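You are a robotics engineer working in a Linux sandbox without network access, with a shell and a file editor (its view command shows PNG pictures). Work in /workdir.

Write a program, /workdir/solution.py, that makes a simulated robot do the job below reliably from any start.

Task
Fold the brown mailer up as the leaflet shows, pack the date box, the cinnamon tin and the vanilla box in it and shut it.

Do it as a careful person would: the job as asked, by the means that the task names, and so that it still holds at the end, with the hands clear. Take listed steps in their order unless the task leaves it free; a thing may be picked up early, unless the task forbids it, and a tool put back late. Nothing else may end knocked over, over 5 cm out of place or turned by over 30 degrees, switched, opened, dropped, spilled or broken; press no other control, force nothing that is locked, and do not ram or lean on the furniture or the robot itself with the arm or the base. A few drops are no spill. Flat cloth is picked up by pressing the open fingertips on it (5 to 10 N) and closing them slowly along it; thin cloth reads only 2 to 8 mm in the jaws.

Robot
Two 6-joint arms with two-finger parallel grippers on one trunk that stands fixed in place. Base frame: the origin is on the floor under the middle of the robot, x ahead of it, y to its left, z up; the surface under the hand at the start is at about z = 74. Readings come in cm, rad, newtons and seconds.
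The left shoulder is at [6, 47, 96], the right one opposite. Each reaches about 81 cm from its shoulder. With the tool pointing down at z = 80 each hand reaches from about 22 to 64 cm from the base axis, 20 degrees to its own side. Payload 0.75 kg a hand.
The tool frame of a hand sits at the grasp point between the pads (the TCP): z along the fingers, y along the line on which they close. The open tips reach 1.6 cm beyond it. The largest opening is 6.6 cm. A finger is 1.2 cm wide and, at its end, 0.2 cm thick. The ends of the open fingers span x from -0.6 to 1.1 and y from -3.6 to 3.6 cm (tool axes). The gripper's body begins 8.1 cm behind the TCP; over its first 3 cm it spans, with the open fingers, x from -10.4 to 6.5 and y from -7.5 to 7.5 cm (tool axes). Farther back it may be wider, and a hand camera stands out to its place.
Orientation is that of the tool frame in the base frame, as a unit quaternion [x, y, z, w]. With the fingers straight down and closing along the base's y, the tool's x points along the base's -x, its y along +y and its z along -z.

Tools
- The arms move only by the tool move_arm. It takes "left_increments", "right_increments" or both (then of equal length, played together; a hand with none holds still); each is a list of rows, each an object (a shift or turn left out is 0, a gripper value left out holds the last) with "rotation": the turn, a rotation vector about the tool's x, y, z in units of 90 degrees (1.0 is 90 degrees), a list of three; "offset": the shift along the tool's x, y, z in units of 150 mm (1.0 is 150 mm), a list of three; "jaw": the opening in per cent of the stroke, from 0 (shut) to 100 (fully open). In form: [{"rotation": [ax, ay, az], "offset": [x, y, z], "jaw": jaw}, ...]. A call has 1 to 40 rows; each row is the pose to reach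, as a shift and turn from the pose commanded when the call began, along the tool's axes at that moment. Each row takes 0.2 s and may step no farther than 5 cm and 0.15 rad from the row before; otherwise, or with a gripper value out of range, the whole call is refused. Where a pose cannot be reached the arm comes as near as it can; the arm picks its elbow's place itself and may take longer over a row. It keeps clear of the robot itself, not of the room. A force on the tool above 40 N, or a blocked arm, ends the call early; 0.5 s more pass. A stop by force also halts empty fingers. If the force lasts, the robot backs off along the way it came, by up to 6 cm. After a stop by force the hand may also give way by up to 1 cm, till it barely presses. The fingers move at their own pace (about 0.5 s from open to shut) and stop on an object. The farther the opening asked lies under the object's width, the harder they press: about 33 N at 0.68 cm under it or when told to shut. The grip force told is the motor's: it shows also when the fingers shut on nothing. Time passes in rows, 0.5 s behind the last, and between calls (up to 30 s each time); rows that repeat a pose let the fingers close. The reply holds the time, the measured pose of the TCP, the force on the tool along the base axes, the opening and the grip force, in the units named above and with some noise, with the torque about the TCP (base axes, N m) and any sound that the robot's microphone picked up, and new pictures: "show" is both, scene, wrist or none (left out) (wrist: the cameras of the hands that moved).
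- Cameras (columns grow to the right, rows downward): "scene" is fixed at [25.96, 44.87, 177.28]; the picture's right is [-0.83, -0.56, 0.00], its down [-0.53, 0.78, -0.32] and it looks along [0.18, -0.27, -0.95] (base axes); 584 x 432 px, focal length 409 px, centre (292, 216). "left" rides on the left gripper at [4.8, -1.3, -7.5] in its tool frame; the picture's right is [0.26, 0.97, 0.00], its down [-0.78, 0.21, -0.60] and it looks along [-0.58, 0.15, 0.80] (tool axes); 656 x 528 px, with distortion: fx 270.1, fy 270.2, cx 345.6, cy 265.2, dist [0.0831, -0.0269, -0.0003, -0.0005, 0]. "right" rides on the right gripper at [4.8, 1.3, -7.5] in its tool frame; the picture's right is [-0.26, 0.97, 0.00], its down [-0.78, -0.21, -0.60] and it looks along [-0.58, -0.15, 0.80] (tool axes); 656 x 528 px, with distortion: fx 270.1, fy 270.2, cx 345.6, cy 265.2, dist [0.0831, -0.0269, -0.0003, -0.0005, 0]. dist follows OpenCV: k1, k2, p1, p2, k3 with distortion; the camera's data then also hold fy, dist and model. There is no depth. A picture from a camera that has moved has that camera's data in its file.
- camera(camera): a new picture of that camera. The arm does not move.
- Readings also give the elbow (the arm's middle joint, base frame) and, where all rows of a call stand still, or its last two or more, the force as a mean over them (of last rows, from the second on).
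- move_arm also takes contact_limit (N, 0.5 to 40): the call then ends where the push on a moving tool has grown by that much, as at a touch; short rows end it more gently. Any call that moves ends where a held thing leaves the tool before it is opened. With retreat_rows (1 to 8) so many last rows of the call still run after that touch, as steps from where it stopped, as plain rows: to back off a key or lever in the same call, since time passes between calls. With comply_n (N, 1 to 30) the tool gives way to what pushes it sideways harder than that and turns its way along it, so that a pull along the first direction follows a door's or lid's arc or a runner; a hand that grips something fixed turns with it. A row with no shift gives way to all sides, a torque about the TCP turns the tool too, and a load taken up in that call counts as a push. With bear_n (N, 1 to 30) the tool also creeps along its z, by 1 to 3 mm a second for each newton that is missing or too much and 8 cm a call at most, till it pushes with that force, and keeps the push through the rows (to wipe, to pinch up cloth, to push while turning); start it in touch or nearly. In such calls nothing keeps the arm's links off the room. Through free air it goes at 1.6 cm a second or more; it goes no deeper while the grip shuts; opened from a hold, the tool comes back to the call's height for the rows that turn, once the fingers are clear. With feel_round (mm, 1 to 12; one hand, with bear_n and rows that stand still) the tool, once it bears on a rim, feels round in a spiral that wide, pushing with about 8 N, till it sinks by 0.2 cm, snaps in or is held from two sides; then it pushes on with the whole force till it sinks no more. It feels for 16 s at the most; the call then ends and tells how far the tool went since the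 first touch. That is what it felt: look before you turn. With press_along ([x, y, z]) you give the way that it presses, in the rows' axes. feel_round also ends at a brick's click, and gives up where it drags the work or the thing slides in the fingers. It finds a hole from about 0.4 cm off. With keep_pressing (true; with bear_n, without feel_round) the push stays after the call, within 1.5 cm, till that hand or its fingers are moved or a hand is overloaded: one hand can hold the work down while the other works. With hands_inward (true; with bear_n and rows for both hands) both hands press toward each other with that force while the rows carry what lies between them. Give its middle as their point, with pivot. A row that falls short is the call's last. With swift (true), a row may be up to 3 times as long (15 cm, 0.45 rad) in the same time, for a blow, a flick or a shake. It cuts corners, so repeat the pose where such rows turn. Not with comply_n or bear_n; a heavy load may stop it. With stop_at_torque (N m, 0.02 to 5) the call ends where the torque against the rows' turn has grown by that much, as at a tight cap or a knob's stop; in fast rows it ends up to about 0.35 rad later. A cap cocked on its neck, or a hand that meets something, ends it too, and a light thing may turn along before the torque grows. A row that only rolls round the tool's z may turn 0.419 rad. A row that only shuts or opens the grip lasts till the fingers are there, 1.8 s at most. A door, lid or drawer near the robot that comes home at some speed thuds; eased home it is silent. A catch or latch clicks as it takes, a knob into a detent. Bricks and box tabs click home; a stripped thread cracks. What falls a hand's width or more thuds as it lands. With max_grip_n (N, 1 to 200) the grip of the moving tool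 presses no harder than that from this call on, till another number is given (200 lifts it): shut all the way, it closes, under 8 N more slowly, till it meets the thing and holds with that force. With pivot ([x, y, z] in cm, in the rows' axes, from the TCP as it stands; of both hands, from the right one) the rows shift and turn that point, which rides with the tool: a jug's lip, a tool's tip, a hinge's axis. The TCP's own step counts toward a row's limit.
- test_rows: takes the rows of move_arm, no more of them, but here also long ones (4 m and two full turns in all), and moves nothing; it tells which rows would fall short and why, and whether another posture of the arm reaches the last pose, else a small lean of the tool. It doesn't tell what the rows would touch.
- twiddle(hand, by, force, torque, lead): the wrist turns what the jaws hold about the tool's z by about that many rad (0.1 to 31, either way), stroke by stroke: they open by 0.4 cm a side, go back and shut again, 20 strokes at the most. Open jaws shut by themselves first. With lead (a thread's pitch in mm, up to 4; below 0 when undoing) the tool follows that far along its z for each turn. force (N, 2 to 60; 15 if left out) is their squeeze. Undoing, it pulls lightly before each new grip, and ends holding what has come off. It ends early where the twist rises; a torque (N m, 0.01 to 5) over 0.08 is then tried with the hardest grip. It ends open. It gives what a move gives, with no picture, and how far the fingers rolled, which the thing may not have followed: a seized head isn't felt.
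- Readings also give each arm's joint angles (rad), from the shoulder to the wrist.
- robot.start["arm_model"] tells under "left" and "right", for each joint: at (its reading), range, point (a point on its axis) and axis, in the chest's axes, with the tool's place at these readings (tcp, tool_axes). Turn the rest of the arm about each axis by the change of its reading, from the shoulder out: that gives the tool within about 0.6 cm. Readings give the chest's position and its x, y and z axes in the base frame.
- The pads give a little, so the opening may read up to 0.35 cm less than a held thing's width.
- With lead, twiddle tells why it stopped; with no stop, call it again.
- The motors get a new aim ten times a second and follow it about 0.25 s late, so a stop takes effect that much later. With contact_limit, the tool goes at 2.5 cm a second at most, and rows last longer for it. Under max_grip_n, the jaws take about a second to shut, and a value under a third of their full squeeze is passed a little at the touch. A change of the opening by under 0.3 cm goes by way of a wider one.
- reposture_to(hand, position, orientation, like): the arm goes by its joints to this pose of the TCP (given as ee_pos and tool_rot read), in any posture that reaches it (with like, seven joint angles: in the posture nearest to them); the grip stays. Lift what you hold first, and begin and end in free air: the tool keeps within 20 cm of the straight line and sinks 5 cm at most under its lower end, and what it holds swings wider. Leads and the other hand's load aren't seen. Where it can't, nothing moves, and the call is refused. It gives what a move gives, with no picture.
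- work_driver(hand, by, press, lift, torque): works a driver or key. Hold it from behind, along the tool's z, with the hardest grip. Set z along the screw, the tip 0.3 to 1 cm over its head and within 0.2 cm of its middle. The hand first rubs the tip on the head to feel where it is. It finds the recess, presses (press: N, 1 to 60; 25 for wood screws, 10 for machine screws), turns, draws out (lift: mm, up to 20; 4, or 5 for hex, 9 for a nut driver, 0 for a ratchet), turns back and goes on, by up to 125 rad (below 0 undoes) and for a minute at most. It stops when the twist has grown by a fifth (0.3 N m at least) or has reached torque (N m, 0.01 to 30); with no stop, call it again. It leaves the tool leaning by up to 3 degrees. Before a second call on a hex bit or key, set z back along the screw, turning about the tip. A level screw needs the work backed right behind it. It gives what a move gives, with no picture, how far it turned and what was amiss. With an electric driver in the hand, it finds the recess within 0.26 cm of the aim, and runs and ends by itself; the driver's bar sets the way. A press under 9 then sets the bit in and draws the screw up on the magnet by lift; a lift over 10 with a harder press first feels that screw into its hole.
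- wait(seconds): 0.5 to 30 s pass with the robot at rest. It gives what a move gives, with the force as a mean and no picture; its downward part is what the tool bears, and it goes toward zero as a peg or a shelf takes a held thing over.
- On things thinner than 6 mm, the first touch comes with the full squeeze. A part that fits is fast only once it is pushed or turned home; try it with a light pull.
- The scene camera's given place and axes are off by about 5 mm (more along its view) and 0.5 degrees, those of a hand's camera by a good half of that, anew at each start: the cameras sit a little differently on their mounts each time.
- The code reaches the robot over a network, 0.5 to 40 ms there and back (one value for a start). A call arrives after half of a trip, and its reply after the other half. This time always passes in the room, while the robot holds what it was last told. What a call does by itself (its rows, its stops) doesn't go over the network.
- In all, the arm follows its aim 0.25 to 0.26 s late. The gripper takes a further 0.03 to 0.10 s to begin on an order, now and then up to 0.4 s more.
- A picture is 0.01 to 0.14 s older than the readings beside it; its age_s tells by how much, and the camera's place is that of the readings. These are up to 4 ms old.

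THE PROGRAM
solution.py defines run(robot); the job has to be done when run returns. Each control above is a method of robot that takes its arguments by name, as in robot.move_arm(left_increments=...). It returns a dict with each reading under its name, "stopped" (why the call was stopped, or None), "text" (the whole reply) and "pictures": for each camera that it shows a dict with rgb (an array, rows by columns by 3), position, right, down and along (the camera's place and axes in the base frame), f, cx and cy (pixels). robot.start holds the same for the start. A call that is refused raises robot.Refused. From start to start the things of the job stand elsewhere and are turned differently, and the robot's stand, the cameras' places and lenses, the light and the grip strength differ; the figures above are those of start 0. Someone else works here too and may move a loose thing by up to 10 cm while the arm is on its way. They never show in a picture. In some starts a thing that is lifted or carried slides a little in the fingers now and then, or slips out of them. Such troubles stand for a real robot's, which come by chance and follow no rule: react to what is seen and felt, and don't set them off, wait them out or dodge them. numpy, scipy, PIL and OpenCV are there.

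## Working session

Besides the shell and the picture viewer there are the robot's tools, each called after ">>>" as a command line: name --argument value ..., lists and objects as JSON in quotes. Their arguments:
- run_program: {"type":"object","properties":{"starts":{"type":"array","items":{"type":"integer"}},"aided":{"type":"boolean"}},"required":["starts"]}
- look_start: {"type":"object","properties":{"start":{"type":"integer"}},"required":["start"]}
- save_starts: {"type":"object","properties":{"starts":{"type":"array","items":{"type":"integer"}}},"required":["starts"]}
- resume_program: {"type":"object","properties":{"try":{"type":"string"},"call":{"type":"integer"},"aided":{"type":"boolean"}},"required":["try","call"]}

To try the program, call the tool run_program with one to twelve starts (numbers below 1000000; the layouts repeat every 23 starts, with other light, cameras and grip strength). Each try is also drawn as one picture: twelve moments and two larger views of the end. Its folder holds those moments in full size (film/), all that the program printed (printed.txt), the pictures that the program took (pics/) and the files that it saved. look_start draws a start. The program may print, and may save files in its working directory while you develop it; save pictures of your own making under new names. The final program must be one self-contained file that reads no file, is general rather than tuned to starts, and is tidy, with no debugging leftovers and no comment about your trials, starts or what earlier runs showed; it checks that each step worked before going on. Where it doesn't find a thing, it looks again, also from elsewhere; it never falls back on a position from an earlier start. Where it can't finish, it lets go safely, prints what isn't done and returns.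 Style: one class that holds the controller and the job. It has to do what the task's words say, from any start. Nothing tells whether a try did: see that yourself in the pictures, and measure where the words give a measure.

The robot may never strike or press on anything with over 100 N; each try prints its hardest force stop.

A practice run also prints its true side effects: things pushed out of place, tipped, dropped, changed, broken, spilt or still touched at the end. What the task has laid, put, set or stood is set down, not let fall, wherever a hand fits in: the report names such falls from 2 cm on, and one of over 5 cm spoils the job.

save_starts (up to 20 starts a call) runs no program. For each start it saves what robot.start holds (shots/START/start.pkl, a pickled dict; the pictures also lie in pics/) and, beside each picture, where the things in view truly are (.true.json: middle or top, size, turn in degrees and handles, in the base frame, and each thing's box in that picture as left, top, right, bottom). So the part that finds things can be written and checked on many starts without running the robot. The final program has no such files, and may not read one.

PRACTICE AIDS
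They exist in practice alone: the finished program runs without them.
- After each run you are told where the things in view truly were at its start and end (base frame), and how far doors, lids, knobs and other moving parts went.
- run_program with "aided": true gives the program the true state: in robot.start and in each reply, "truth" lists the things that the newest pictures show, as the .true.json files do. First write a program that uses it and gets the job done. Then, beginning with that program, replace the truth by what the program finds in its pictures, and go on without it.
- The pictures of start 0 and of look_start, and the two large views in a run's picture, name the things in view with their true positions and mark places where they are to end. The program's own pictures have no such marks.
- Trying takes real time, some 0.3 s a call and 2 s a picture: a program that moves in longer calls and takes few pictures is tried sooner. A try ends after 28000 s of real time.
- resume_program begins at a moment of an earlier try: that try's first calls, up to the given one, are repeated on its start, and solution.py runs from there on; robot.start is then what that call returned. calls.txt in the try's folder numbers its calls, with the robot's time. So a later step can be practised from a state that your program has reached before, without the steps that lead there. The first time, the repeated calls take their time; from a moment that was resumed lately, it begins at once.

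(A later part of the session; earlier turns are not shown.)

```bash
cd /workdir; ls; wc -l src/* dev/*
```

```text
dev
pics
runs
shots
solution.py
src
src_ctx2
start0
     197 src/p0_head.py
     142 src/p1_arm.py
     147 src/p2_see.py
     182 src/p3_way.py
     181 src/p5_fold.py
      12 dev/a.py
       8 dev/b.py
      41 dev/base0.py
      21 dev/base1.py
   10694 dev/blank_mean.png
      11 dev/build.py
      19 dev/c.py
      22 dev/cal1.py
      29 dev/cal2.py
  178425 dev/cal27.pkl
      21 dev/e1.py
       9 dev/e10.py
      22 dev/e2.py
      19 dev/e3.py
       6 dev/e4.py
      20 dev/e5.py
      12 dev/e6.py
      22 dev/e7.py
       8 dev/e8.py
      10 dev/e9.py
      42 dev/flatfit.py
      26 dev/geo.py
      74 dev/harness.py
      18 dev/k2.py
      26 dev/kin.py
      21 dev/lag.py
      17 dev/lay.py
      56 dev/lib.py
   16090 dev/m0.png
   14245 dev/m1.png
      28 dev/misc1.py
      17 dev/mont.py
      16 dev/show.py
      17 dev/stiff.py
       9 dev/t1.py
       7 dev/t2.py
      35 dev/tips.py
    2886 dev/v.png
   10041 dev/v2.png
    5713 dev/z0.png
  239664 total
```

```bash
cd /workdir; cat src/p0_head.py src/p1_arm.py
```

```text
"""Folds a roll-end mailer from its flat blank, packs three goods in it and shuts it.

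Lengths are in cm and poses are 4 x 4 matrices. The mailer's frame lies on the table under the middle of
its floor: u runs to its right, v toward its lid.
"""
import contextlib
import itertools

import cv2
import numpy as np
from scipy.ndimage import map_coordinates
from scipy.optimize import least_squares
from scipy.spatial import ConvexHull, cKDTree
from scipy.spatial.distance import cdist
from scipy.spatial.transform import Rotation

HANDS = ("left", "right")
SIDE = {"left": -1, "right": 1}
OTHER = {"left": "right", "right": "left"}
TABLE = 74.0
STAND_FRONT, STAND_BOTTOM, STAND_TOP = 17.7, 77.1, 83.5
UP = np.array([0.0, 0.0, 1.0])

# The arm: links, joint ranges, stiffness (N m per rad) and friction (rad); sag and further friction
# grow with the lever (cm) that the hand's weight has on a joint.
UPPER_ARM, FOREARM, HAND_LENGTH = np.array([5.956, 0.0, 30.0]), 30.0, 19.97
LOW = np.array([-3.0, -1.77, 0.35, -3.0, -1.79, -3.0])
HIGH = np.array([3.0, 1.19, 3.05, 3.0, 2.15, 3.0])
STIFFNESS = np.array([70.0, 240.0, 240.0, 60.0, 110.0, 50.0])
FRICTION = np.radians([0.22, 0.12, 0.26, 0.15, 0.08, 0.25])
SAG_PER_LEVER, FRICTION_PER_LEVER = np.radians(0.021), np.radians(0.008)
STROKE = 6.6
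OVERBEND = 110
TIP = np.array([0.4, 0.0, 1.6])

# The outline of the open fingers' ends as the left hand's camera sees it, in the plane of the tips.
FINGER_OUTLINES = ([(-1.37, -3.78), (-0.12, -3.33), (0.92, -3.33), (0.59, -4.28)],
                   [(0.59, 4.53), (0.89, 3.28), (-0.12, 3.28), (-1.44, 4.16)])

# The blank: the right half of its outline, and its panels as parent, crease point, outward way and shape.
CARD = 0.3
HALF_OUTLINE = [(1.3, -13.45), (10, -13.45), (10.1, -13.3), (13.4, -13.15), (15.75, -11.7), (15.75, -6.65),
                (15.5, -6.45), (15.5, -6.15), (17.63, -6.15), (17.63, -5.85), (25.5, -5.55), (25.5, 5.55),
                (17.63, 5.85), (17.63, 6.15), (15.5, 6.15), (15.5, 6.45), (15.75, 6.65), (15.75, 11.7),
                (13.4, 13.15), (10, 13.35), (9.3, 13.6), (10.5, 13.9), (12, 14.8), (14, 16.7), (15.65, 18.9),
                (15.65, 22.5), (9.3, 24.8), (9.3, 25.39), (8.8, 25.39), (8.8, 30.4), (8.3, 31.65), (7, 32.2),
                (0, 32.2)]
PANELS = {
    "floor": (None, (0, 0), (1, 0), [(-10.32, -6.15), (10.32, -6.15), (10.32, 6.15), (-10.32, 6.15)]),
    "front": ("floor", (0, -6.15), (0, -1), [(-10, -13.45), (10, -13.45), (10, -6.15), (-10, -6.15)]),
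    "back": ("floor", (0, 6.15), (0, 1), [(-10, 6.15), (10, 6.15), (10, 13.48), (-10, 13.48)]),
    "lid": ("back", (0, 13.48), (0, 1), [(-9.3, 13.48), (9.3, 13.48), (9.3, 25.39), (-9.3, 25.39)]),
    "flap": ("lid", (0, 25.39), (0, 1), [(-8.8, 25.39), (8.8, 25.39), (8.8, 30.4), (8.3, 31.65), (7, 32.2),
                                         (-7, 32.2), (-8.3, 31.65), (-8.8, 30.4)]),
}
SIDE_PANELS = {
    "front ear": ("front", 10.0, [(10, -13.3), (13.4, -13.15), (15.75, -11.7), (15.75, -6.5), (10, -6.45)]),
    "back ear": ("back", 10.0, [(10, 6.45), (15.75, 6.5), (15.75, 11.7), (13.4, 13.15), (10, 13.3)]),
    "outer": ("floor", 10.32, [(10.32, -6.15), (17.63, -6.15), (17.63, 6.15), (10.32, 6.15)]),
    "top": ("outer", 17.63, [(17.63, -5.85), (18.31, -5.85), (18.31, 5.85), (17.63, 5.85)]),
    "inner": ("top", 18.31, [(18.31, -5.85), (25.5, -5.55), (25.5, 5.55), (18.31, 5.85)]),
    "wing": ("lid", 9.17, [(9.17, 13.6), (10.5, 13.9), (12, 14.8), (14, 16.7), (15.65, 18.9), (15.65, 22.5),
                           (9.17, 24.8)]),
}
PANELS.update({
    f"{side} {name}": (f"{side} {parent}" if parent in SIDE_PANELS else parent, (sign * crease, 0), (sign, 0),
                       [(sign * u, v) for u, v in shape[::sign]])
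    for side, sign in SIDE.items() for name, (parent, crease, shape) in SIDE_PANELS.items()})


def unit(vector):
    vector = np.asarray(vector, float)
    return vector / np.linalg.norm(vector, axis=-1, keepdims=True)


def pose(rotation=np.eye(3), position=(0, 0, 0)):
    matrix = np.eye(4)
    matrix[:3, :3], matrix[:3, 3] = rotation, position
    return matrix


def turn(axis, degrees, point=(0, 0, 0)):
    """The turn about an axis through a point."""
    rotation = Rotation.from_rotvec(unit(axis) * np.radians(degrees)).as_matrix()
    return pose(rotation, point - rotation @ point)


def shift(vector):
    return pose(position=vector)


def nudge(six):
    """The pose given by three shifts and a rotation vector."""
    return pose(Rotation.from_rotvec(six[3:]).as_matrix(), six[:3])


def on_table(x, y, yaw):
    return nudge(np.array([x, y, TABLE, 0, 0, yaw]))


def place(frame, points):
    return np.asarray(points, float) @ frame[:3, :3].T + frame[:3, 3]


def tool(point, heading, tilt, roll=0.0, tip=TIP):
    """The tool pose with `tip` at `point`: the fingers point `tilt` degrees from straight down toward
    `heading`; without roll they close level, and the camera is on the side that the hand leans to."""
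    frame = turn(UP, heading) @ turn((0, 1, 0), 180 - tilt) @ turn(UP, roll)
    return shift(point) @ frame @ shift(-np.asarray(tip))


def between(start, end, step=2.5, angle=0.1):
    """Evenly spaced poses after `start` up to `end`."""
    spin = Rotation.from_matrix(start[:3, :3].T @ end[:3, :3]).as_rotvec()
    way = end[:3, 3] - start[:3, 3]
    count = int(max(np.linalg.norm(way) / step, np.linalg.norm(spin) / angle)) + 1
    return [pose(start[:3, :3] @ Rotation.from_rotvec(spin * part).as_matrix(), start[:3, 3] + way * part)
            for part in np.arange(1, count + 1) / count]


def about_z(angle):
    cos, sin = np.cos(angle), np.sin(angle)
    return np.array([[cos, -sin, 0], [sin, cos, 0], [0, 0, 1]])


def about_y(angle):
    cos, sin = np.cos(angle), np.sin(angle)
    return np.array([[cos, 0, sin], [0, 1, 0], [-sin, 0, cos]])


def along_edges(corners, step, shortest=1.0):
    """Points along a counter-clockwise line of corners, with the outward normals there."""
    points, normals = [], []
    for a, b in zip(np.array(corners[:-1], float), np.array(corners[1:], float)):
        length = np.linalg.norm(b - a)
        if length >= shortest:
            count = max(round(length / step), 1)
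            points += [a + (b - a) * (k + 1) / (count + 1) for k in range(count)]
            normals += [np.array([b[1] - a[1], a[0] - b[0]]) / length] * count
    return np.c_[points, np.zeros(len(points))], np.c_[normals, np.zeros(len(points))]


def panel_frames(folds):
    """Where each panel of the flat blank goes when the creases stand at these angles (degrees)."""
    frames = {None: np.eye(4)}
    for name, (parent, crease, way, _) in PANELS.items():
        frames[name] = frames[parent] @ turn((way[1], -way[0], 0), folds.get(name, 0.0), (*crease, CARD / 2))
    return frames


def scatter(shape, step=1.3):
    """Points on the rim and all over the face of a flat panel."""
    rim = along_edges(shape + shape[:1], step, 0.1)[0][:, :2]
    grid = np.mgrid[-27:27:step, -15:33:step].reshape(2, -1).T
    face = [point for point in grid if cv2.pointPolygonTest(np.float32(shape), tuple(point), False) > 0]
    points = np.vstack([shape, rim, *face])
    return np.c_[points, np.full(len(points), CARD / 2)]


PANEL_POINTS = {name: scatter(panel[3]) for name, panel in PANELS.items()}


def solid(near, far):
    """A tapered box between two rectangles (z, x from, x to, y from, y to): points in it, and its planes."""
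    points = np.array([(x, y, z) for z, x0, x1, y0, y1 in np.linspace(near, far, 4)
                       for x in np.linspace(x0, x1, 3) for y in np.linspace(y0, y1, 3)])
    return points, np.unique(ConvexHull(points).equations.round(6), axis=0)


# One half of the hand in the tool's frame: a finger (from its pad), the rail, two cameras and the motor.
FINGER = solid((1.6, -0.12, 0.92, 0, 0.15), (-8.1, -2.2, 2.6, 0, 4.2))
PALM = [solid((-8.1, -2, 2, -1, 7.5), (-10.5, -2, 2, -1, 7.5)),
        solid((-7, 3.5, 6.5, -1, 3), (-10, 1, 6.5, -1, 3)),
        solid((-9, -10.4, -4.5, -1, 2.5), (-14.5, -10.4, -1, -1, 2.5)),
        solid((-10.5, -3.3, 3.3, -1, 3.3), (-23, -3.5, 3.5, -1, 3.5))]
ARM_RADIUS = 4.5
NOTHING = np.zeros((0, 4))


def balls(points, radius=0.0):
    return np.c_[points, np.full(len(points), radius)]


def project(view, points):
    """Pixels of points in a view: a picture with its camera's pose under "pose"."""
    local = (np.asarray(points, float) - view["pose"][:3, 3]) @ view["pose"][:3, :3]
    x, y = np.moveaxis(local[..., :2] / np.maximum(local[..., 2:], 1e-3), -1, 0)
    k1, k2 = view.get("dist", (0, 0))[:2]
    square = np.minimum(x * x + y * y, 3.0)
    scale = 1 + k1 * square + k2 * square ** 2
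    return np.stack([view["f"] * x * scale + view["cx"], view.get("fy", view["f"]) * y * scale + view["cy"]], -1)


def sample(image, pixels, order=1):
    return map_coordinates(image, [pixels[..., 1], pixels[..., 0]], order=order, output=np.float32)


class MailerPacker:
    """The controller of the two arms, and the job."""

    def __init__(self, robot):
        self.robot = robot
        self.reply = robot.start
        self.shoulder = {hand: np.array([6.0, -47.0 * SIDE[hand], 96.0]) for hand in HANDS}
        self.zero = {hand: np.zeros(6) for hand in HANDS}
        self.mount = {camera: np.zeros(6) for camera in HANDS + ("scene",)}
        self.aim = {hand: self.joints(hand) for hand in HANDS}
        self.sent = {hand: self.forward(hand, self.aim[hand]) for hand in HANDS}
        self.way = {hand: np.zeros(6) for hand in HANDS}
        self.push = {hand: np.zeros(3) for hand in HANDS}
        self.jaw = {hand: STROKE for hand in HANDS}
        self.box = None
        self.folds = {name: 0.0 for name in PANELS}
        self.clutter = np.zeros((0, 3))

    # ------------------------------------------------------------------------------------- kinematics

    def joints(self, hand):
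        """The joint angles as they truly are."""
        return np.delete(self.reply[f"{hand}_joint angles"], 2) + self.zero[hand]

    def links(self, hand, q):
        """The tool's pose, and a point on each joint's axis with that axis."""
        sign, shoulder = SIDE[hand], self.shoulder[hand]
        base = about_z(sign * q[0])
        forearm = base @ about_y(q[1] + q[2])
        fork = forearm @ about_z(sign * q[3])
        flange = fork @ about_y(q[4]) @ about_z(sign * q[5])
        elbow = shoulder + base @ about_y(q[1]) @ UPPER_ARM
        wrist = elbow + FOREARM * forearm[:, 2]
        points = np.array([shoulder, shoulder, elbow, wrist, wrist, wrist])
        axes = np.array([sign * UP, base[:, 1], base[:, 1], sign * forearm[:, 2], fork[:, 1], sign * flange[:, 2]])
        return pose(flange, wrist + HAND_LENGTH * flange[:, 2]), points, axes

    def forward(self, hand, q):
        return self.links(hand, q)[0]

    def postures(self, hand, target):
        """The two sets of joint angles that give a pose, one for each way of bending the wrist."""
        sign, upper = SIDE[hand], np.linalg.norm(UPPER_ARM)
        crank = np.arctan2(UPPER_ARM[0], UPPER_ARM[2])
        x, y, z = wrist = target[:3, 3] - HAND_LENGTH * target[:3, 2] - self.shoulder[hand]
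        bend = np.arccos(np.clip((wrist @ wrist - upper ** 2 - FOREARM ** 2) / (2 * upper * FOREARM), -1, 1))
        lean = np.arctan2(np.hypot(x, y), z) - np.arctan2(FOREARM * np.sin(bend), upper + FOREARM * np.cos(bend))
        swing = np.arctan2(y, x)
        rest = (about_z(swing) @ about_y(lean + bend)).T @ target[:3, :3]
        return [np.array([sign * swing, lean - crank, bend + crank, sign * np.arctan2(k * rest[1, 2], k * rest[0, 2]),
                          k * np.arccos(np.clip(rest[2, 2], -1, 1)), sign * np.arctan2(k * rest[2, 1], -k * rest[2, 0])])
                for k in (1, -1)]

    def track(self, hand, q, waypoints, step=2.5, angle=0.1):
        """The joint angles along straight lines through the waypoints, starting from `q`."""
        chain, last = [q], self.forward(hand, q)
        for waypoint in waypoints:
            for target in between(last, waypoint, step, angle):
                changes = [(option - chain[-1] + np.pi) % (2 * np.pi) - np.pi for option in self.postures(hand, target)]
                chain.append(chain[-1] + min(changes, key=lambda change: np.abs(change).sum()))
            last = waypoint
        return np.array(chain)

    @staticmethod
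    def leeway(chain):
        """How far (rad) a track stays from the joints' limits and from a sudden swing of the wrist."""
        swing = np.abs(np.diff(chain, axis=0)).max(initial=0)
        return min((chain - LOW).min(), (HIGH - chain).min(), 0.7 - swing)

    def here(self, hand):
        """The tool's true pose."""
        return self.forward(hand, self.joints(hand))

    def aimed(self, hand):
        return self.forward(hand, self.aim[hand])

    # ----------------------------------------------------------------------------------------- motion

    def order(self, hand, q, push):
        """The pose to command so that the soft joints come to `q` and the tool pushes with `push` (N)."""
        frame, points, axes = self.links(hand, q)
        torques = np.cross(axes, place(frame, TIP) - points) @ push / 100
        levers = np.cross(axes, place(frame, (0, 0, -12)) - points) @ -UP
        lag = SAG_PER_LEVER * levers - (FRICTION + FRICTION_PER_LEVER * np.abs(levers)) * self.way[hand]
        return self.forward(hand, q - self.zero[hand] - lag + torques / STIFFNESS)

    def steer(self, hand, q, moving=True):
        """Notes the way that each joint has been moving, which its friction works against."""
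        self.way[hand] = np.clip(self.way[hand] + moving * (q - self.aim[hand]) / 0.002, -1, 1)
        self.aim[hand] = q

    def move(self, hand, *waypoints, push=(0, 0, 0), jaw=None, step=2.5, hold=0, **options):
        """Moves the tool in straight lines. Its push and its opening change evenly to `push` and `jaw`, which
        are given for each waypoint or for all."""
        waypoints = waypoints or [self.aimed(hand)]
        jaws = np.broadcast_to(self.jaw[hand] if jaw is None else jaw, len(waypoints))
        orders, openings = [self.sent[hand]], []
        for waypoint, force, opening in zip(waypoints, np.broadcast_to(push, (len(waypoints), 3)), jaws):
            chain = self.track(hand, self.aim[hand], [waypoint], step)
            if (chain < LOW - 0.05).any() or (chain > HIGH + 0.04).any():
                self.resume(hand)
                raise RuntimeError(f"the {hand} hand cannot reach")
            for q, part in zip(chain[1:], np.linspace(self.push[hand], force, len(chain))[1:]):
                self.steer(hand, q)
                orders += between(orders[-1], self.order(hand, q, part), max(1.5 * step, 1.5), 0.14)
            openings += list(np.linspace(self.jaw[hand], opening, len(orders) - len(openings))[1:])
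            self.push[hand], self.jaw[hand] = np.array(force, float), float(opening)
        orders = list(zip(orders[1:], openings))
        return self.play(hand, orders + orders[-1:] * hold, options)

    def play(self, hand, orders, options):
        """Sends poses and openings as rows. Returns why they were stopped, if they were."""
        while orders:
            back, rows = np.linalg.inv(self.sent[hand]), []
            while orders and len(rows) < 40 and not (rows and np.linalg.norm(rows[-1]["rotation"]) > 1.6):
                self.sent[hand], opening = orders.pop(0)
                row = back @ self.sent[hand]
                rows.append({"offset": (row[:3, 3] / 15).tolist(), "jaw": float(np.clip(100 * opening / STROKE, 0, 100)),
                             "rotation": (Rotation.from_matrix(row[:3, :3]).as_rotvec() / (np.pi / 2)).tolist()})
            self.reply = self.robot.move_arm(**{f"{hand}_increments": rows}, **options)
            if self.reply["stopped"] or "out of reach" in self.reply["text"]:
                self.resume(hand)
                return self.reply["stopped"] or "out of reach"
        return None

    def resume(self, hand):
        """After a stop the robot takes the measured pose as its command."""
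        self.aim[hand], self.push[hand] = self.joints(hand), np.zeros(3)
        self.sent[hand] = self.forward(hand, self.aim[hand] - self.zero[hand])

    def swing(self, hand, goal):
        """Goes to these joint angles by turning all joints evenly."""
        for q in np.linspace(self.aim[hand], goal, int(np.abs(goal - self.aim[hand]).max() / 1.0) + 2)[1:]:
            self.steer(hand, q)
            self.sent[hand] = target = self.order(hand, q, np.zeros(3))
            self.reply = self.robot.reposture_to(
                hand=hand, position=target[:3, 3].tolist(), like=np.insert(q, 2, 0).tolist(),
                orientation=Rotation.from_matrix(target[:3, :3]).as_quat().tolist())
            if self.reply["stopped"]:
                self.resume(hand)
                raise RuntimeError(f"the {hand} arm was stopped on its way")
```

```bash
cd /workdir; cat src/p2_see.py src/p3_way.py
```

```text
    # ----------------------------------------------------------------------------------------- seeing

    def look(self, camera):
        """A new picture, with its camera's calibrated pose."""
        view = dict(self.robot.camera(camera=camera)["pictures"][camera], camera=camera)
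        view["given"] = pose(np.c_[view["right"], view["down"], view["along"]], view["position"])
        if camera in HANDS:
            view["readings"] = self.joints(camera) - self.zero[camera]
            view["given"] = np.linalg.inv(self.forward(camera, view["readings"])) @ view["given"]
        view["log"] = np.log(cv2.GaussianBlur(view["rgb"].astype(np.float32), (0, 0), 0.7) + 4)
        return self.posed(view)

    def posed(self, view):
        camera = view["camera"]
        frame = view["given"] @ nudge(self.mount[camera])
        if camera in HANDS:
            frame = self.forward(camera, view["readings"] + self.zero[camera]) @ frame
        return dict(view, pose=frame)

    @staticmethod
    def card_shade(view, brown_spots):
        """An image in which card is higher than the table, and the mask of where it is one or the other."""
        red, green, blue = np.moveaxis(view["log"], -1, 0)
        hue, warmth = 0.7 * (green - blue) - (red - green), red - blue
        pixels = project(view, brown_spots)
        values = np.array([sample(image, pixels, 0) for image in (hue, warmth, green)])
        usual = np.median(values[:, (values[1] > 0.15) & (values[2] > 3.9)], axis=1)
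        brown = (np.abs(hue - usual[0]) < 0.17) & (np.abs(warmth - usual[1]) < 0.27) & (green > usual[2] - 0.8)
        return hue + 0.12 * green, brown

    @staticmethod
    def match_edges(view, shade, usable, points, normals, reach, least):
        """Searches across the model's edges for the steepest fall of `shade`. Returns the points that found
        one, the pixels of those falls and the edges' normals in the picture."""
        pixels = project(view, points)
        run = project(view, points + 0.1 * np.cross(UP, normals)) - pixels
        across = unit(run[:, ::-1] * (1, -1) + 1e-9)
        across *= np.sign(((project(view, points + 0.1 * normals) - pixels) * across).sum(1))[:, None]
        line = pixels[:, None] + across[:, None] * np.arange(-reach - 3, reach + 4)[:, None]
        windows = np.lib.stride_tricks.sliding_window_view
        fall = windows(sample(shade, line), 7, 1) @ np.array([1, 1, 1, 0, -1, -1, -1]) / 3
        fall *= windows(sample(usable.astype(np.float32), line) > 0.9, 7, 1)[..., [0, -1]].all(-1)
        best = fall[:, 1:-1].argmax(1) + 1
        before, peak, after = (fall[np.arange(len(best)), best + k] for k in (-1, 0, 1))
        offset = best - reach + np.clip((before - after) / np.minimum(2 * (before - 2 * peak + after), -1e-6), -1, 1)
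        found = peak > least
        return points[found], (pixels + across * offset[:, None])[found], across[found]

    @staticmethod
    def misses(view, match, moved=np.eye(4)):
        points, pixels, across = match
        return ((project(view, place(moved, points)) - pixels) * across).sum(1)

    @staticmethod
    def blank_edges(step=0.6):
        corners = HALF_OUTLINE + [(-u, v) for u, v in HALF_OUTLINE[-2::-1]]
        points, normals = along_edges(corners, step)
        return points + CARD * UP, normals

    def search_blank(self, view, middle, span, yaws):
        """The pose at which the flat blank's outline best fits a picture laid on the table."""
        cell, half = 0.4, 85
        steps = np.arange(-half - round(span / cell), half + round(span / cell) + 1) * cell
        grid = np.stack(np.broadcast_arrays(middle[0] + steps, middle[1] + steps[:, None], TABLE + CARD), -1)
        shade, brown = self.card_shade(view, grid[half:-half:2, half:-half:2].reshape(-1, 3))
        pixels = project(view, grid)
        flat = cv2.GaussianBlur(sample(shade, pixels), (0, 0), 1.0)
        usable = cv2.erode((sample(brown, pixels, 0) > 0).astype(np.float32), np.ones((5, 5)))
        slopes = np.clip(np.stack(np.gradient(flat)[::-1], -1), -0.025, 0.025) * usable[..., None]
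        slopes = cv2.GaussianBlur(slopes, (0, 0), 1.2)
        points, normals = self.blank_edges()
        results = []
        for yaw in yaws:
            template = np.zeros((2 * half + 1, 2 * half + 1, 2), np.float32)
            column, row = (np.round(points @ about_z(yaw).T / cell).astype(int)[:, :2] + half).T
            template[row, column] = -(normals @ about_z(yaw).T)[:, :2]
            _, score, _, (column, row) = cv2.minMaxLoc(cv2.matchTemplate(slopes, template, cv2.TM_CCORR))
            results.append((score, *grid[row + half, column + half, :2], yaw))
        return on_table(*max(results)[1:])

    def fit_blank(self, view, frame, freedom):
        """Refines where the flat blank lies as this view has it. Returns that pose and the matched edges."""
        points, normals = self.blank_edges()
        shade, brown = self.card_shade(view, place(frame, points * 0.6))
        scale = view["f"] / np.linalg.norm(view["pose"][:3, 3] - frame[:3, 3])
        local = dict(view, pose=np.linalg.inv(frame) @ view["pose"])
        change = np.zeros(6)
        for reach in (1.6, 1.1, 0.7, 0.4, 0.3):
            reach = max(round(reach * scale), 3)
            moved = dict(view, pose=np.linalg.inv(nudge(change * freedom)) @ local["pose"])
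            match = self.match_edges(moved, shade, brown, points, normals, reach, 0.04)
            change = least_squares(lambda x: np.r_[self.misses(local, match, nudge(x * freedom)), x], change,
                                   loss="cauchy", f_scale=max(reach / 5, 0.7)).x
        good = np.abs(self.misses(local, match, nudge(change * freedom))) < 1.5
        return frame @ nudge(change * freedom), tuple(part[good] for part in match)

    def find_blank(self):
        """Finds the flat blank in the scene camera's picture."""
        view = self.look("scene")
        frame = self.search_blank(view, (42, 15), 32, np.radians(np.arange(0, 360, 4)))
        frame, match = self.fit_blank(view, frame, np.array([1, 1, 0, 0, 0, 0.1]))
        if len(match[0]) < 70:
            raise RuntimeError("the blank is not to be seen")
        self.box = frame
        return view, match

    def match_fingers(self, views):
        """The edges of the open fingertips in a hand's pictures, in the tool's frame."""
        hand = views[0]["camera"]
        mirror = np.array([1, -SIDE[hand], 1])
        edges = [along_edges(corners, 0.08, 0.5) for corners in FINGER_OUTLINES]
        points, normals = (np.vstack(part) for part in zip(*edges))
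        points, normals = (points + TIP[2] * UP) * mirror, -normals * mirror
        dark = -np.sqrt(np.mean([view["rgb"].max(2) for view in views], 0)).astype(np.float32)
        local, change = dict(views[0], pose=views[0]["given"]), np.zeros(3)
        for reach in (20, 10, 5):
            moved = dict(local, pose=shift(-change) @ local["pose"])
            match = self.match_edges(moved, dark, dark < 0, points, normals, reach, 1.0)
            change = least_squares(lambda x: np.r_[self.misses(local, match, shift(x)), x], change,
                                   loss="cauchy", f_scale=reach / 4).x
        return match

    def adjust(self, sightings, fingers):
        """Fits the joints' zeros, the cameras' mounts and the blank's pose to all that was seen of it."""
        spread = np.r_[[0.03] * 12, ([0.3] * 3 + [0.008] * 3) * 2, 0.5, 0.5, 1.0, [0.008] * 3, 2, 2, 0.05]
        start = self.box

        def errors(scaled):
            values = scaled * spread
            self.zero["left"], self.zero["right"], self.mount["left"], self.mount["right"], self.mount["scene"] = (
                values[:30].reshape(5, 6))
            self.box = start @ nudge(np.array([*values[30:32], 0, 0, 0, values[32]]))
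            blank = [self.misses(self.posed(view), match, self.box) for view, match in sightings]
            tips = [2 * self.misses(dict(view, pose=view["given"] @ nudge(self.mount[view["camera"]])), match)
                    for view, match in fingers]
            return np.concatenate(blank + tips)

        def softened(scaled):
            error = errors(scaled)
            return np.r_[error / (1 + (error / 2) ** 2) ** 0.25, 6 * scaled]

        before = dict(self.zero)
        error = errors(least_squares(softened, np.zeros(len(spread)), max_nfev=30).x)
        for hand in HANDS:
            self.aim[hand] = self.aim[hand] + self.zero[hand] - before[hand]
        return np.median(np.abs(error))

    # ------------------------------------------------------------------------------------ keeping clear

    def arm_points(self, hand, q, jaw):
        """The fingers, the rest of the hand and the arm's links, as balls."""
        frame, joints, _ = self.links(hand, q)
        fingers, palm = (place(frame, np.vstack([half, half * (1, -1, 1)]))
                         for half in (FINGER[0] + (0, jaw / 2, 0), np.vstack([part[0] for part in PALM])))
        links = np.vstack([np.linspace(joints[3], joints[2], 8), np.linspace(joints[2], joints[0], 8)])
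        return balls(fingers), balls(palm), balls(links, ARM_RADIUS)

    def panel(self, name, state={}):
        """Where a panel of the blank's drawing is. A state may name other folds and another place of the box."""
        return state.get("box", self.box) @ panel_frames({**self.folds, **state})[name]

    def card_points(self, state={}, names=PANELS):
        """Points all over these panels of the mailer."""
        if self.box is None or not names:
            return NOTHING
        box, frames = state.get("box", self.box), panel_frames({**self.folds, **state})
        return balls(np.vstack([place(box @ frames[name], PANEL_POINTS[name]) for name in names]), CARD / 2)

    def assume(self, state):
        self.box = state.get("box", self.box)
        self.folds = {name: state.get(name, angle) for name, angle in self.folds.items()}

    @contextlib.contextmanager
    def imagining(self, state):
        before = dict(self.folds, box=self.box)
        self.assume(state)
        try:
            yield
        finally:
            self.assume(before)

    def surroundings(self, hand):
        """All that a hand must keep off besides the mailer."""
        other = OTHER[hand]
        return np.vstack([self.clutter, *self.arm_points(other, self.aim[other], self.jaw[other])])

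    def clearance(self, hand, q, jaw, things, touched=NOTHING):
        """How near (cm) the arm comes to the table, the stand and things; the fingers may meet `touched`."""
        frame = self.forward(hand, q)

        def gap(others, solids, inner):
            local = (others[:, :3] - frame[:3, 3]) @ frame[:3, :3]
            near = np.abs(local + (0, 0, 10)).max(1) < 22
            local = local[near]
            local[:, 1] = np.abs(local[:, 1]) - inner
            return min(((planes[:, :3] @ local.T + planes[:, 3:]).max(0) - others[near, 3]).min(initial=9)
                       for _, planes in solids)

        fingers, palm, links = self.arm_points(hand, q, jaw)
        column = balls(self.shoulder[hand] - np.outer((0, 5, 10), UP), 6.0)
        everything = np.vstack([things, touched])
        parts = np.vstack([fingers, palm, links[:12]])
        stand = np.hypot(np.maximum(parts[:, 0] - STAND_FRONT, 0), np.maximum(parts[:, 2] - STAND_TOP, 0))
        tall = everything[everything[:, 2] + everything[:, 3] > links[:, 2].min() - 9]
        arm = cdist(links[:, :3], tall[:, :3]) - tall[:, 3] - ARM_RADIUS
        return min(gap(things, [FINGER], jaw / 2), gap(np.vstack([everything, column]), PALM, 0), arm.min(initial=9),
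                   (stand - parts[:, 3]).min() - 0.5, palm[:, 2].min() - TABLE, links[:, 2].min() - ARM_RADIUS - TABLE,
                   fingers[:, 2].min() - TABLE + 3 * (len(touched) > 0))

    def travel(self, hand, goal):
        """Takes the arm to these joint angles by a way that is clear."""
        things, start = np.vstack([self.surroundings(hand), self.card_points()]), self.aim[hand]
        ends = [self.clearance(hand, q, self.jaw[hand], things) - 0.3 for q in (start, goal)]

        def clear(a, b):
            for q in np.linspace(a, b, int(np.abs(b - a).max() / 0.05) + 2):
                margins = [end + 4 * np.abs(q - at).max() for end, at in zip(ends, (start, goal))]
                if self.clearance(hand, q, self.jaw[hand], things) < min(2.5, *margins):
                    return False
            return True

        raised = [[q - (0, lift, 0, 0, 0, 0) for q in (start, goal)] for lift in (0.15, 0.3, 0.5, 0.8)]
        routes = [[]] + [route for pair in raised for route in (pair[:1], pair[1:], pair)]
        chance = np.random.default_rng(0)
        routes += [[np.clip(q + chance.normal(0, (0.25, 0.25, 0.3, 0.5, 0.5, 0.5)), LOW, HIGH) for q in raised[k % 4]]
                   for k in range(300)]
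        for route in routes:
            stops = [start, *route, goal]
            if all(clear(a, b) for a, b in zip(stops, stops[1:])):
                for q in stops[1:]:
                    self.swing(hand, q)
                return
        raise RuntimeError(f"the {hand} arm has no clear way")

    def card_gap(self, state, things):
        """How near (cm) the mailer comes to the stand and to things."""
        points = self.card_points(state)[:, :3]
        stand = np.hypot(np.maximum(points[:, 0] - STAND_FRONT, 0),
                         np.maximum(np.maximum(points[:, 2] - STAND_TOP, STAND_BOTTOM - points[:, 2]), 0))
        gaps = cKDTree(points).query(things[:, :3], distance_upper_bound=12)[0] - things[:, 3]
        return min(stand.min(), gaps.min(initial=9))

    def vetted(self, hand, plans, things=None, margin=0.8):
        """Those plans that the arm can follow clear of everything, each with its joint angles. A plan has steps:
        a tool pose, an opening and the mailer's state. It names the panels that the fingers touch, and may say
        that it goes on from given joint angles or that it moves the mailer."""
        things = self.surroundings(hand) if things is None else things
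        for plan in plans:
            path, jaws, states = zip(*plan["steps"])
            touch = plan.get("touch", ())
            rest = [name for name in PANELS if name not in touch]
            if "from" in plan:
                chains = [self.track(hand, plan["from"], path, 99, 9)[1:]]
            else:
                chains = [self.track(hand, q, path[1:], 99, 9) for q in self.postures(hand, path[0])
                          if self.leeway(q[None]) > 0.03]
            chains = [chain for chain in chains if self.leeway(chain) > 0.03]
            chains.sort(key=lambda chain: 0.02 * np.abs(chain[0] - self.aim[hand]).sum() - min(self.leeway(chain), 0.3))
            for chain in chains:
                if all(self.clearance(hand, q, jaw, np.vstack([things, self.card_points(state, rest)]),
                                      self.card_points(state, touch)) > margin
                       and ("box" not in state or self.card_gap(state, things) > 1.2)
                       for q, jaw, state in list(zip(chain, jaws, states))[::-1]):
                    yield dict(plan, chain=chain, path=path)
                    break

    def approach(self, hand, plans, things=None):
        """Goes to the start of the first plan that the arm can follow, and returns it."""
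        for plan in self.vetted(hand, plans, things):
            self.travel(hand, plan["chain"][0])
            return plan
        raise RuntimeError(f"the {hand} hand cannot get to its work")

    @staticmethod
    def stay_at(frame):
        return {"steps": [(frame, STROKE, {})]}

    def follow(self, hand, steps, **options):
        """Takes the tool through steps of a plan."""
        path, jaws, states = zip(*steps)
        stopped = self.move(hand, *path, jaw=jaws, **options)
        self.assume(states[-1])
        return stopped

    def bearing(self, hand, point):
        """The heading (degrees) from the shoulder to a point."""
        x, y, _ = point - self.shoulder[hand]
        return np.degrees(np.arctan2(y, x))

    def park(self, hand):
        """Takes the hand aside, out of the scene camera's view of the work."""
        self.approach(hand, [self.stay_at(tool((32, -60 * SIDE[hand], TABLE + 26), -25 * SIDE[hand], 5))])

    # ------------------------------------------------------------------------------------ calibration

    def viewpoints(self, hand, target, roll, tilt, height):
        """Tool poses from which the hand's camera looks at a point on the table, or as near it as it can."""
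        axis = np.array([-0.58, -0.15 * SIDE[hand], 0.8])
        home = unit((self.shoulder[hand] - target) * (1, 1, 0))
        for back in (0, 5, 10, 15, 20, -6, -12):
            for swerve in (0, 25, -25):
                frame = tool(target + back * home + height * UP, self.bearing(hand, target) + swerve, tilt, roll)
                eye, sight = place(frame, (4.8, 0, -7.5)), frame[:3, :3] @ axis
                seen = eye + sight * (eye[2] - TABLE) / max(-sight[2], 0.6)
                yield self.stay_at(shift((target + back * home - seen) * (1, 1, 0)) @ frame)

    def calibrate(self):
        """Learns where hands and cameras truly are from pictures of the flat blank."""
        stations = ((0, 0, 16, 4), (75, 20, 12, 8), (0, 25, 12, 14), (-75, 35, 10, 0), (-70, 0, 16, 12),
                    (0, -15, 12, -3), (90, 45, 12, 2))
        sightings, fingers = [self.find_blank()], []
        for hand in HANDS:
            views = []
            for roll, tilt, height, v in stations:
                try:
                    self.approach(hand, self.viewpoints(hand, place(self.box, (0, v, 0)), roll, tilt, height))
                except RuntimeError:
                    continue
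                views.append(self.look(hand))
                yaw = np.arctan2(self.box[1, 0], self.box[0, 0])
                frame = self.search_blank(views[-1], self.box[:2, 3], 8, yaw + np.radians(np.arange(-12, 13, 2)))
                match = self.fit_blank(views[-1], frame, np.array([1, 1, 1, 0.05, 0.05, 0.05]))[1]
                if len(match[0]) > 60:
                    sightings.append((views[-1], match))
            fingers.append((views[0], self.match_fingers(views)))
            self.park(hand)
        self.sightings = sightings, fingers
        return self.adjust(sightings, fingers)
```

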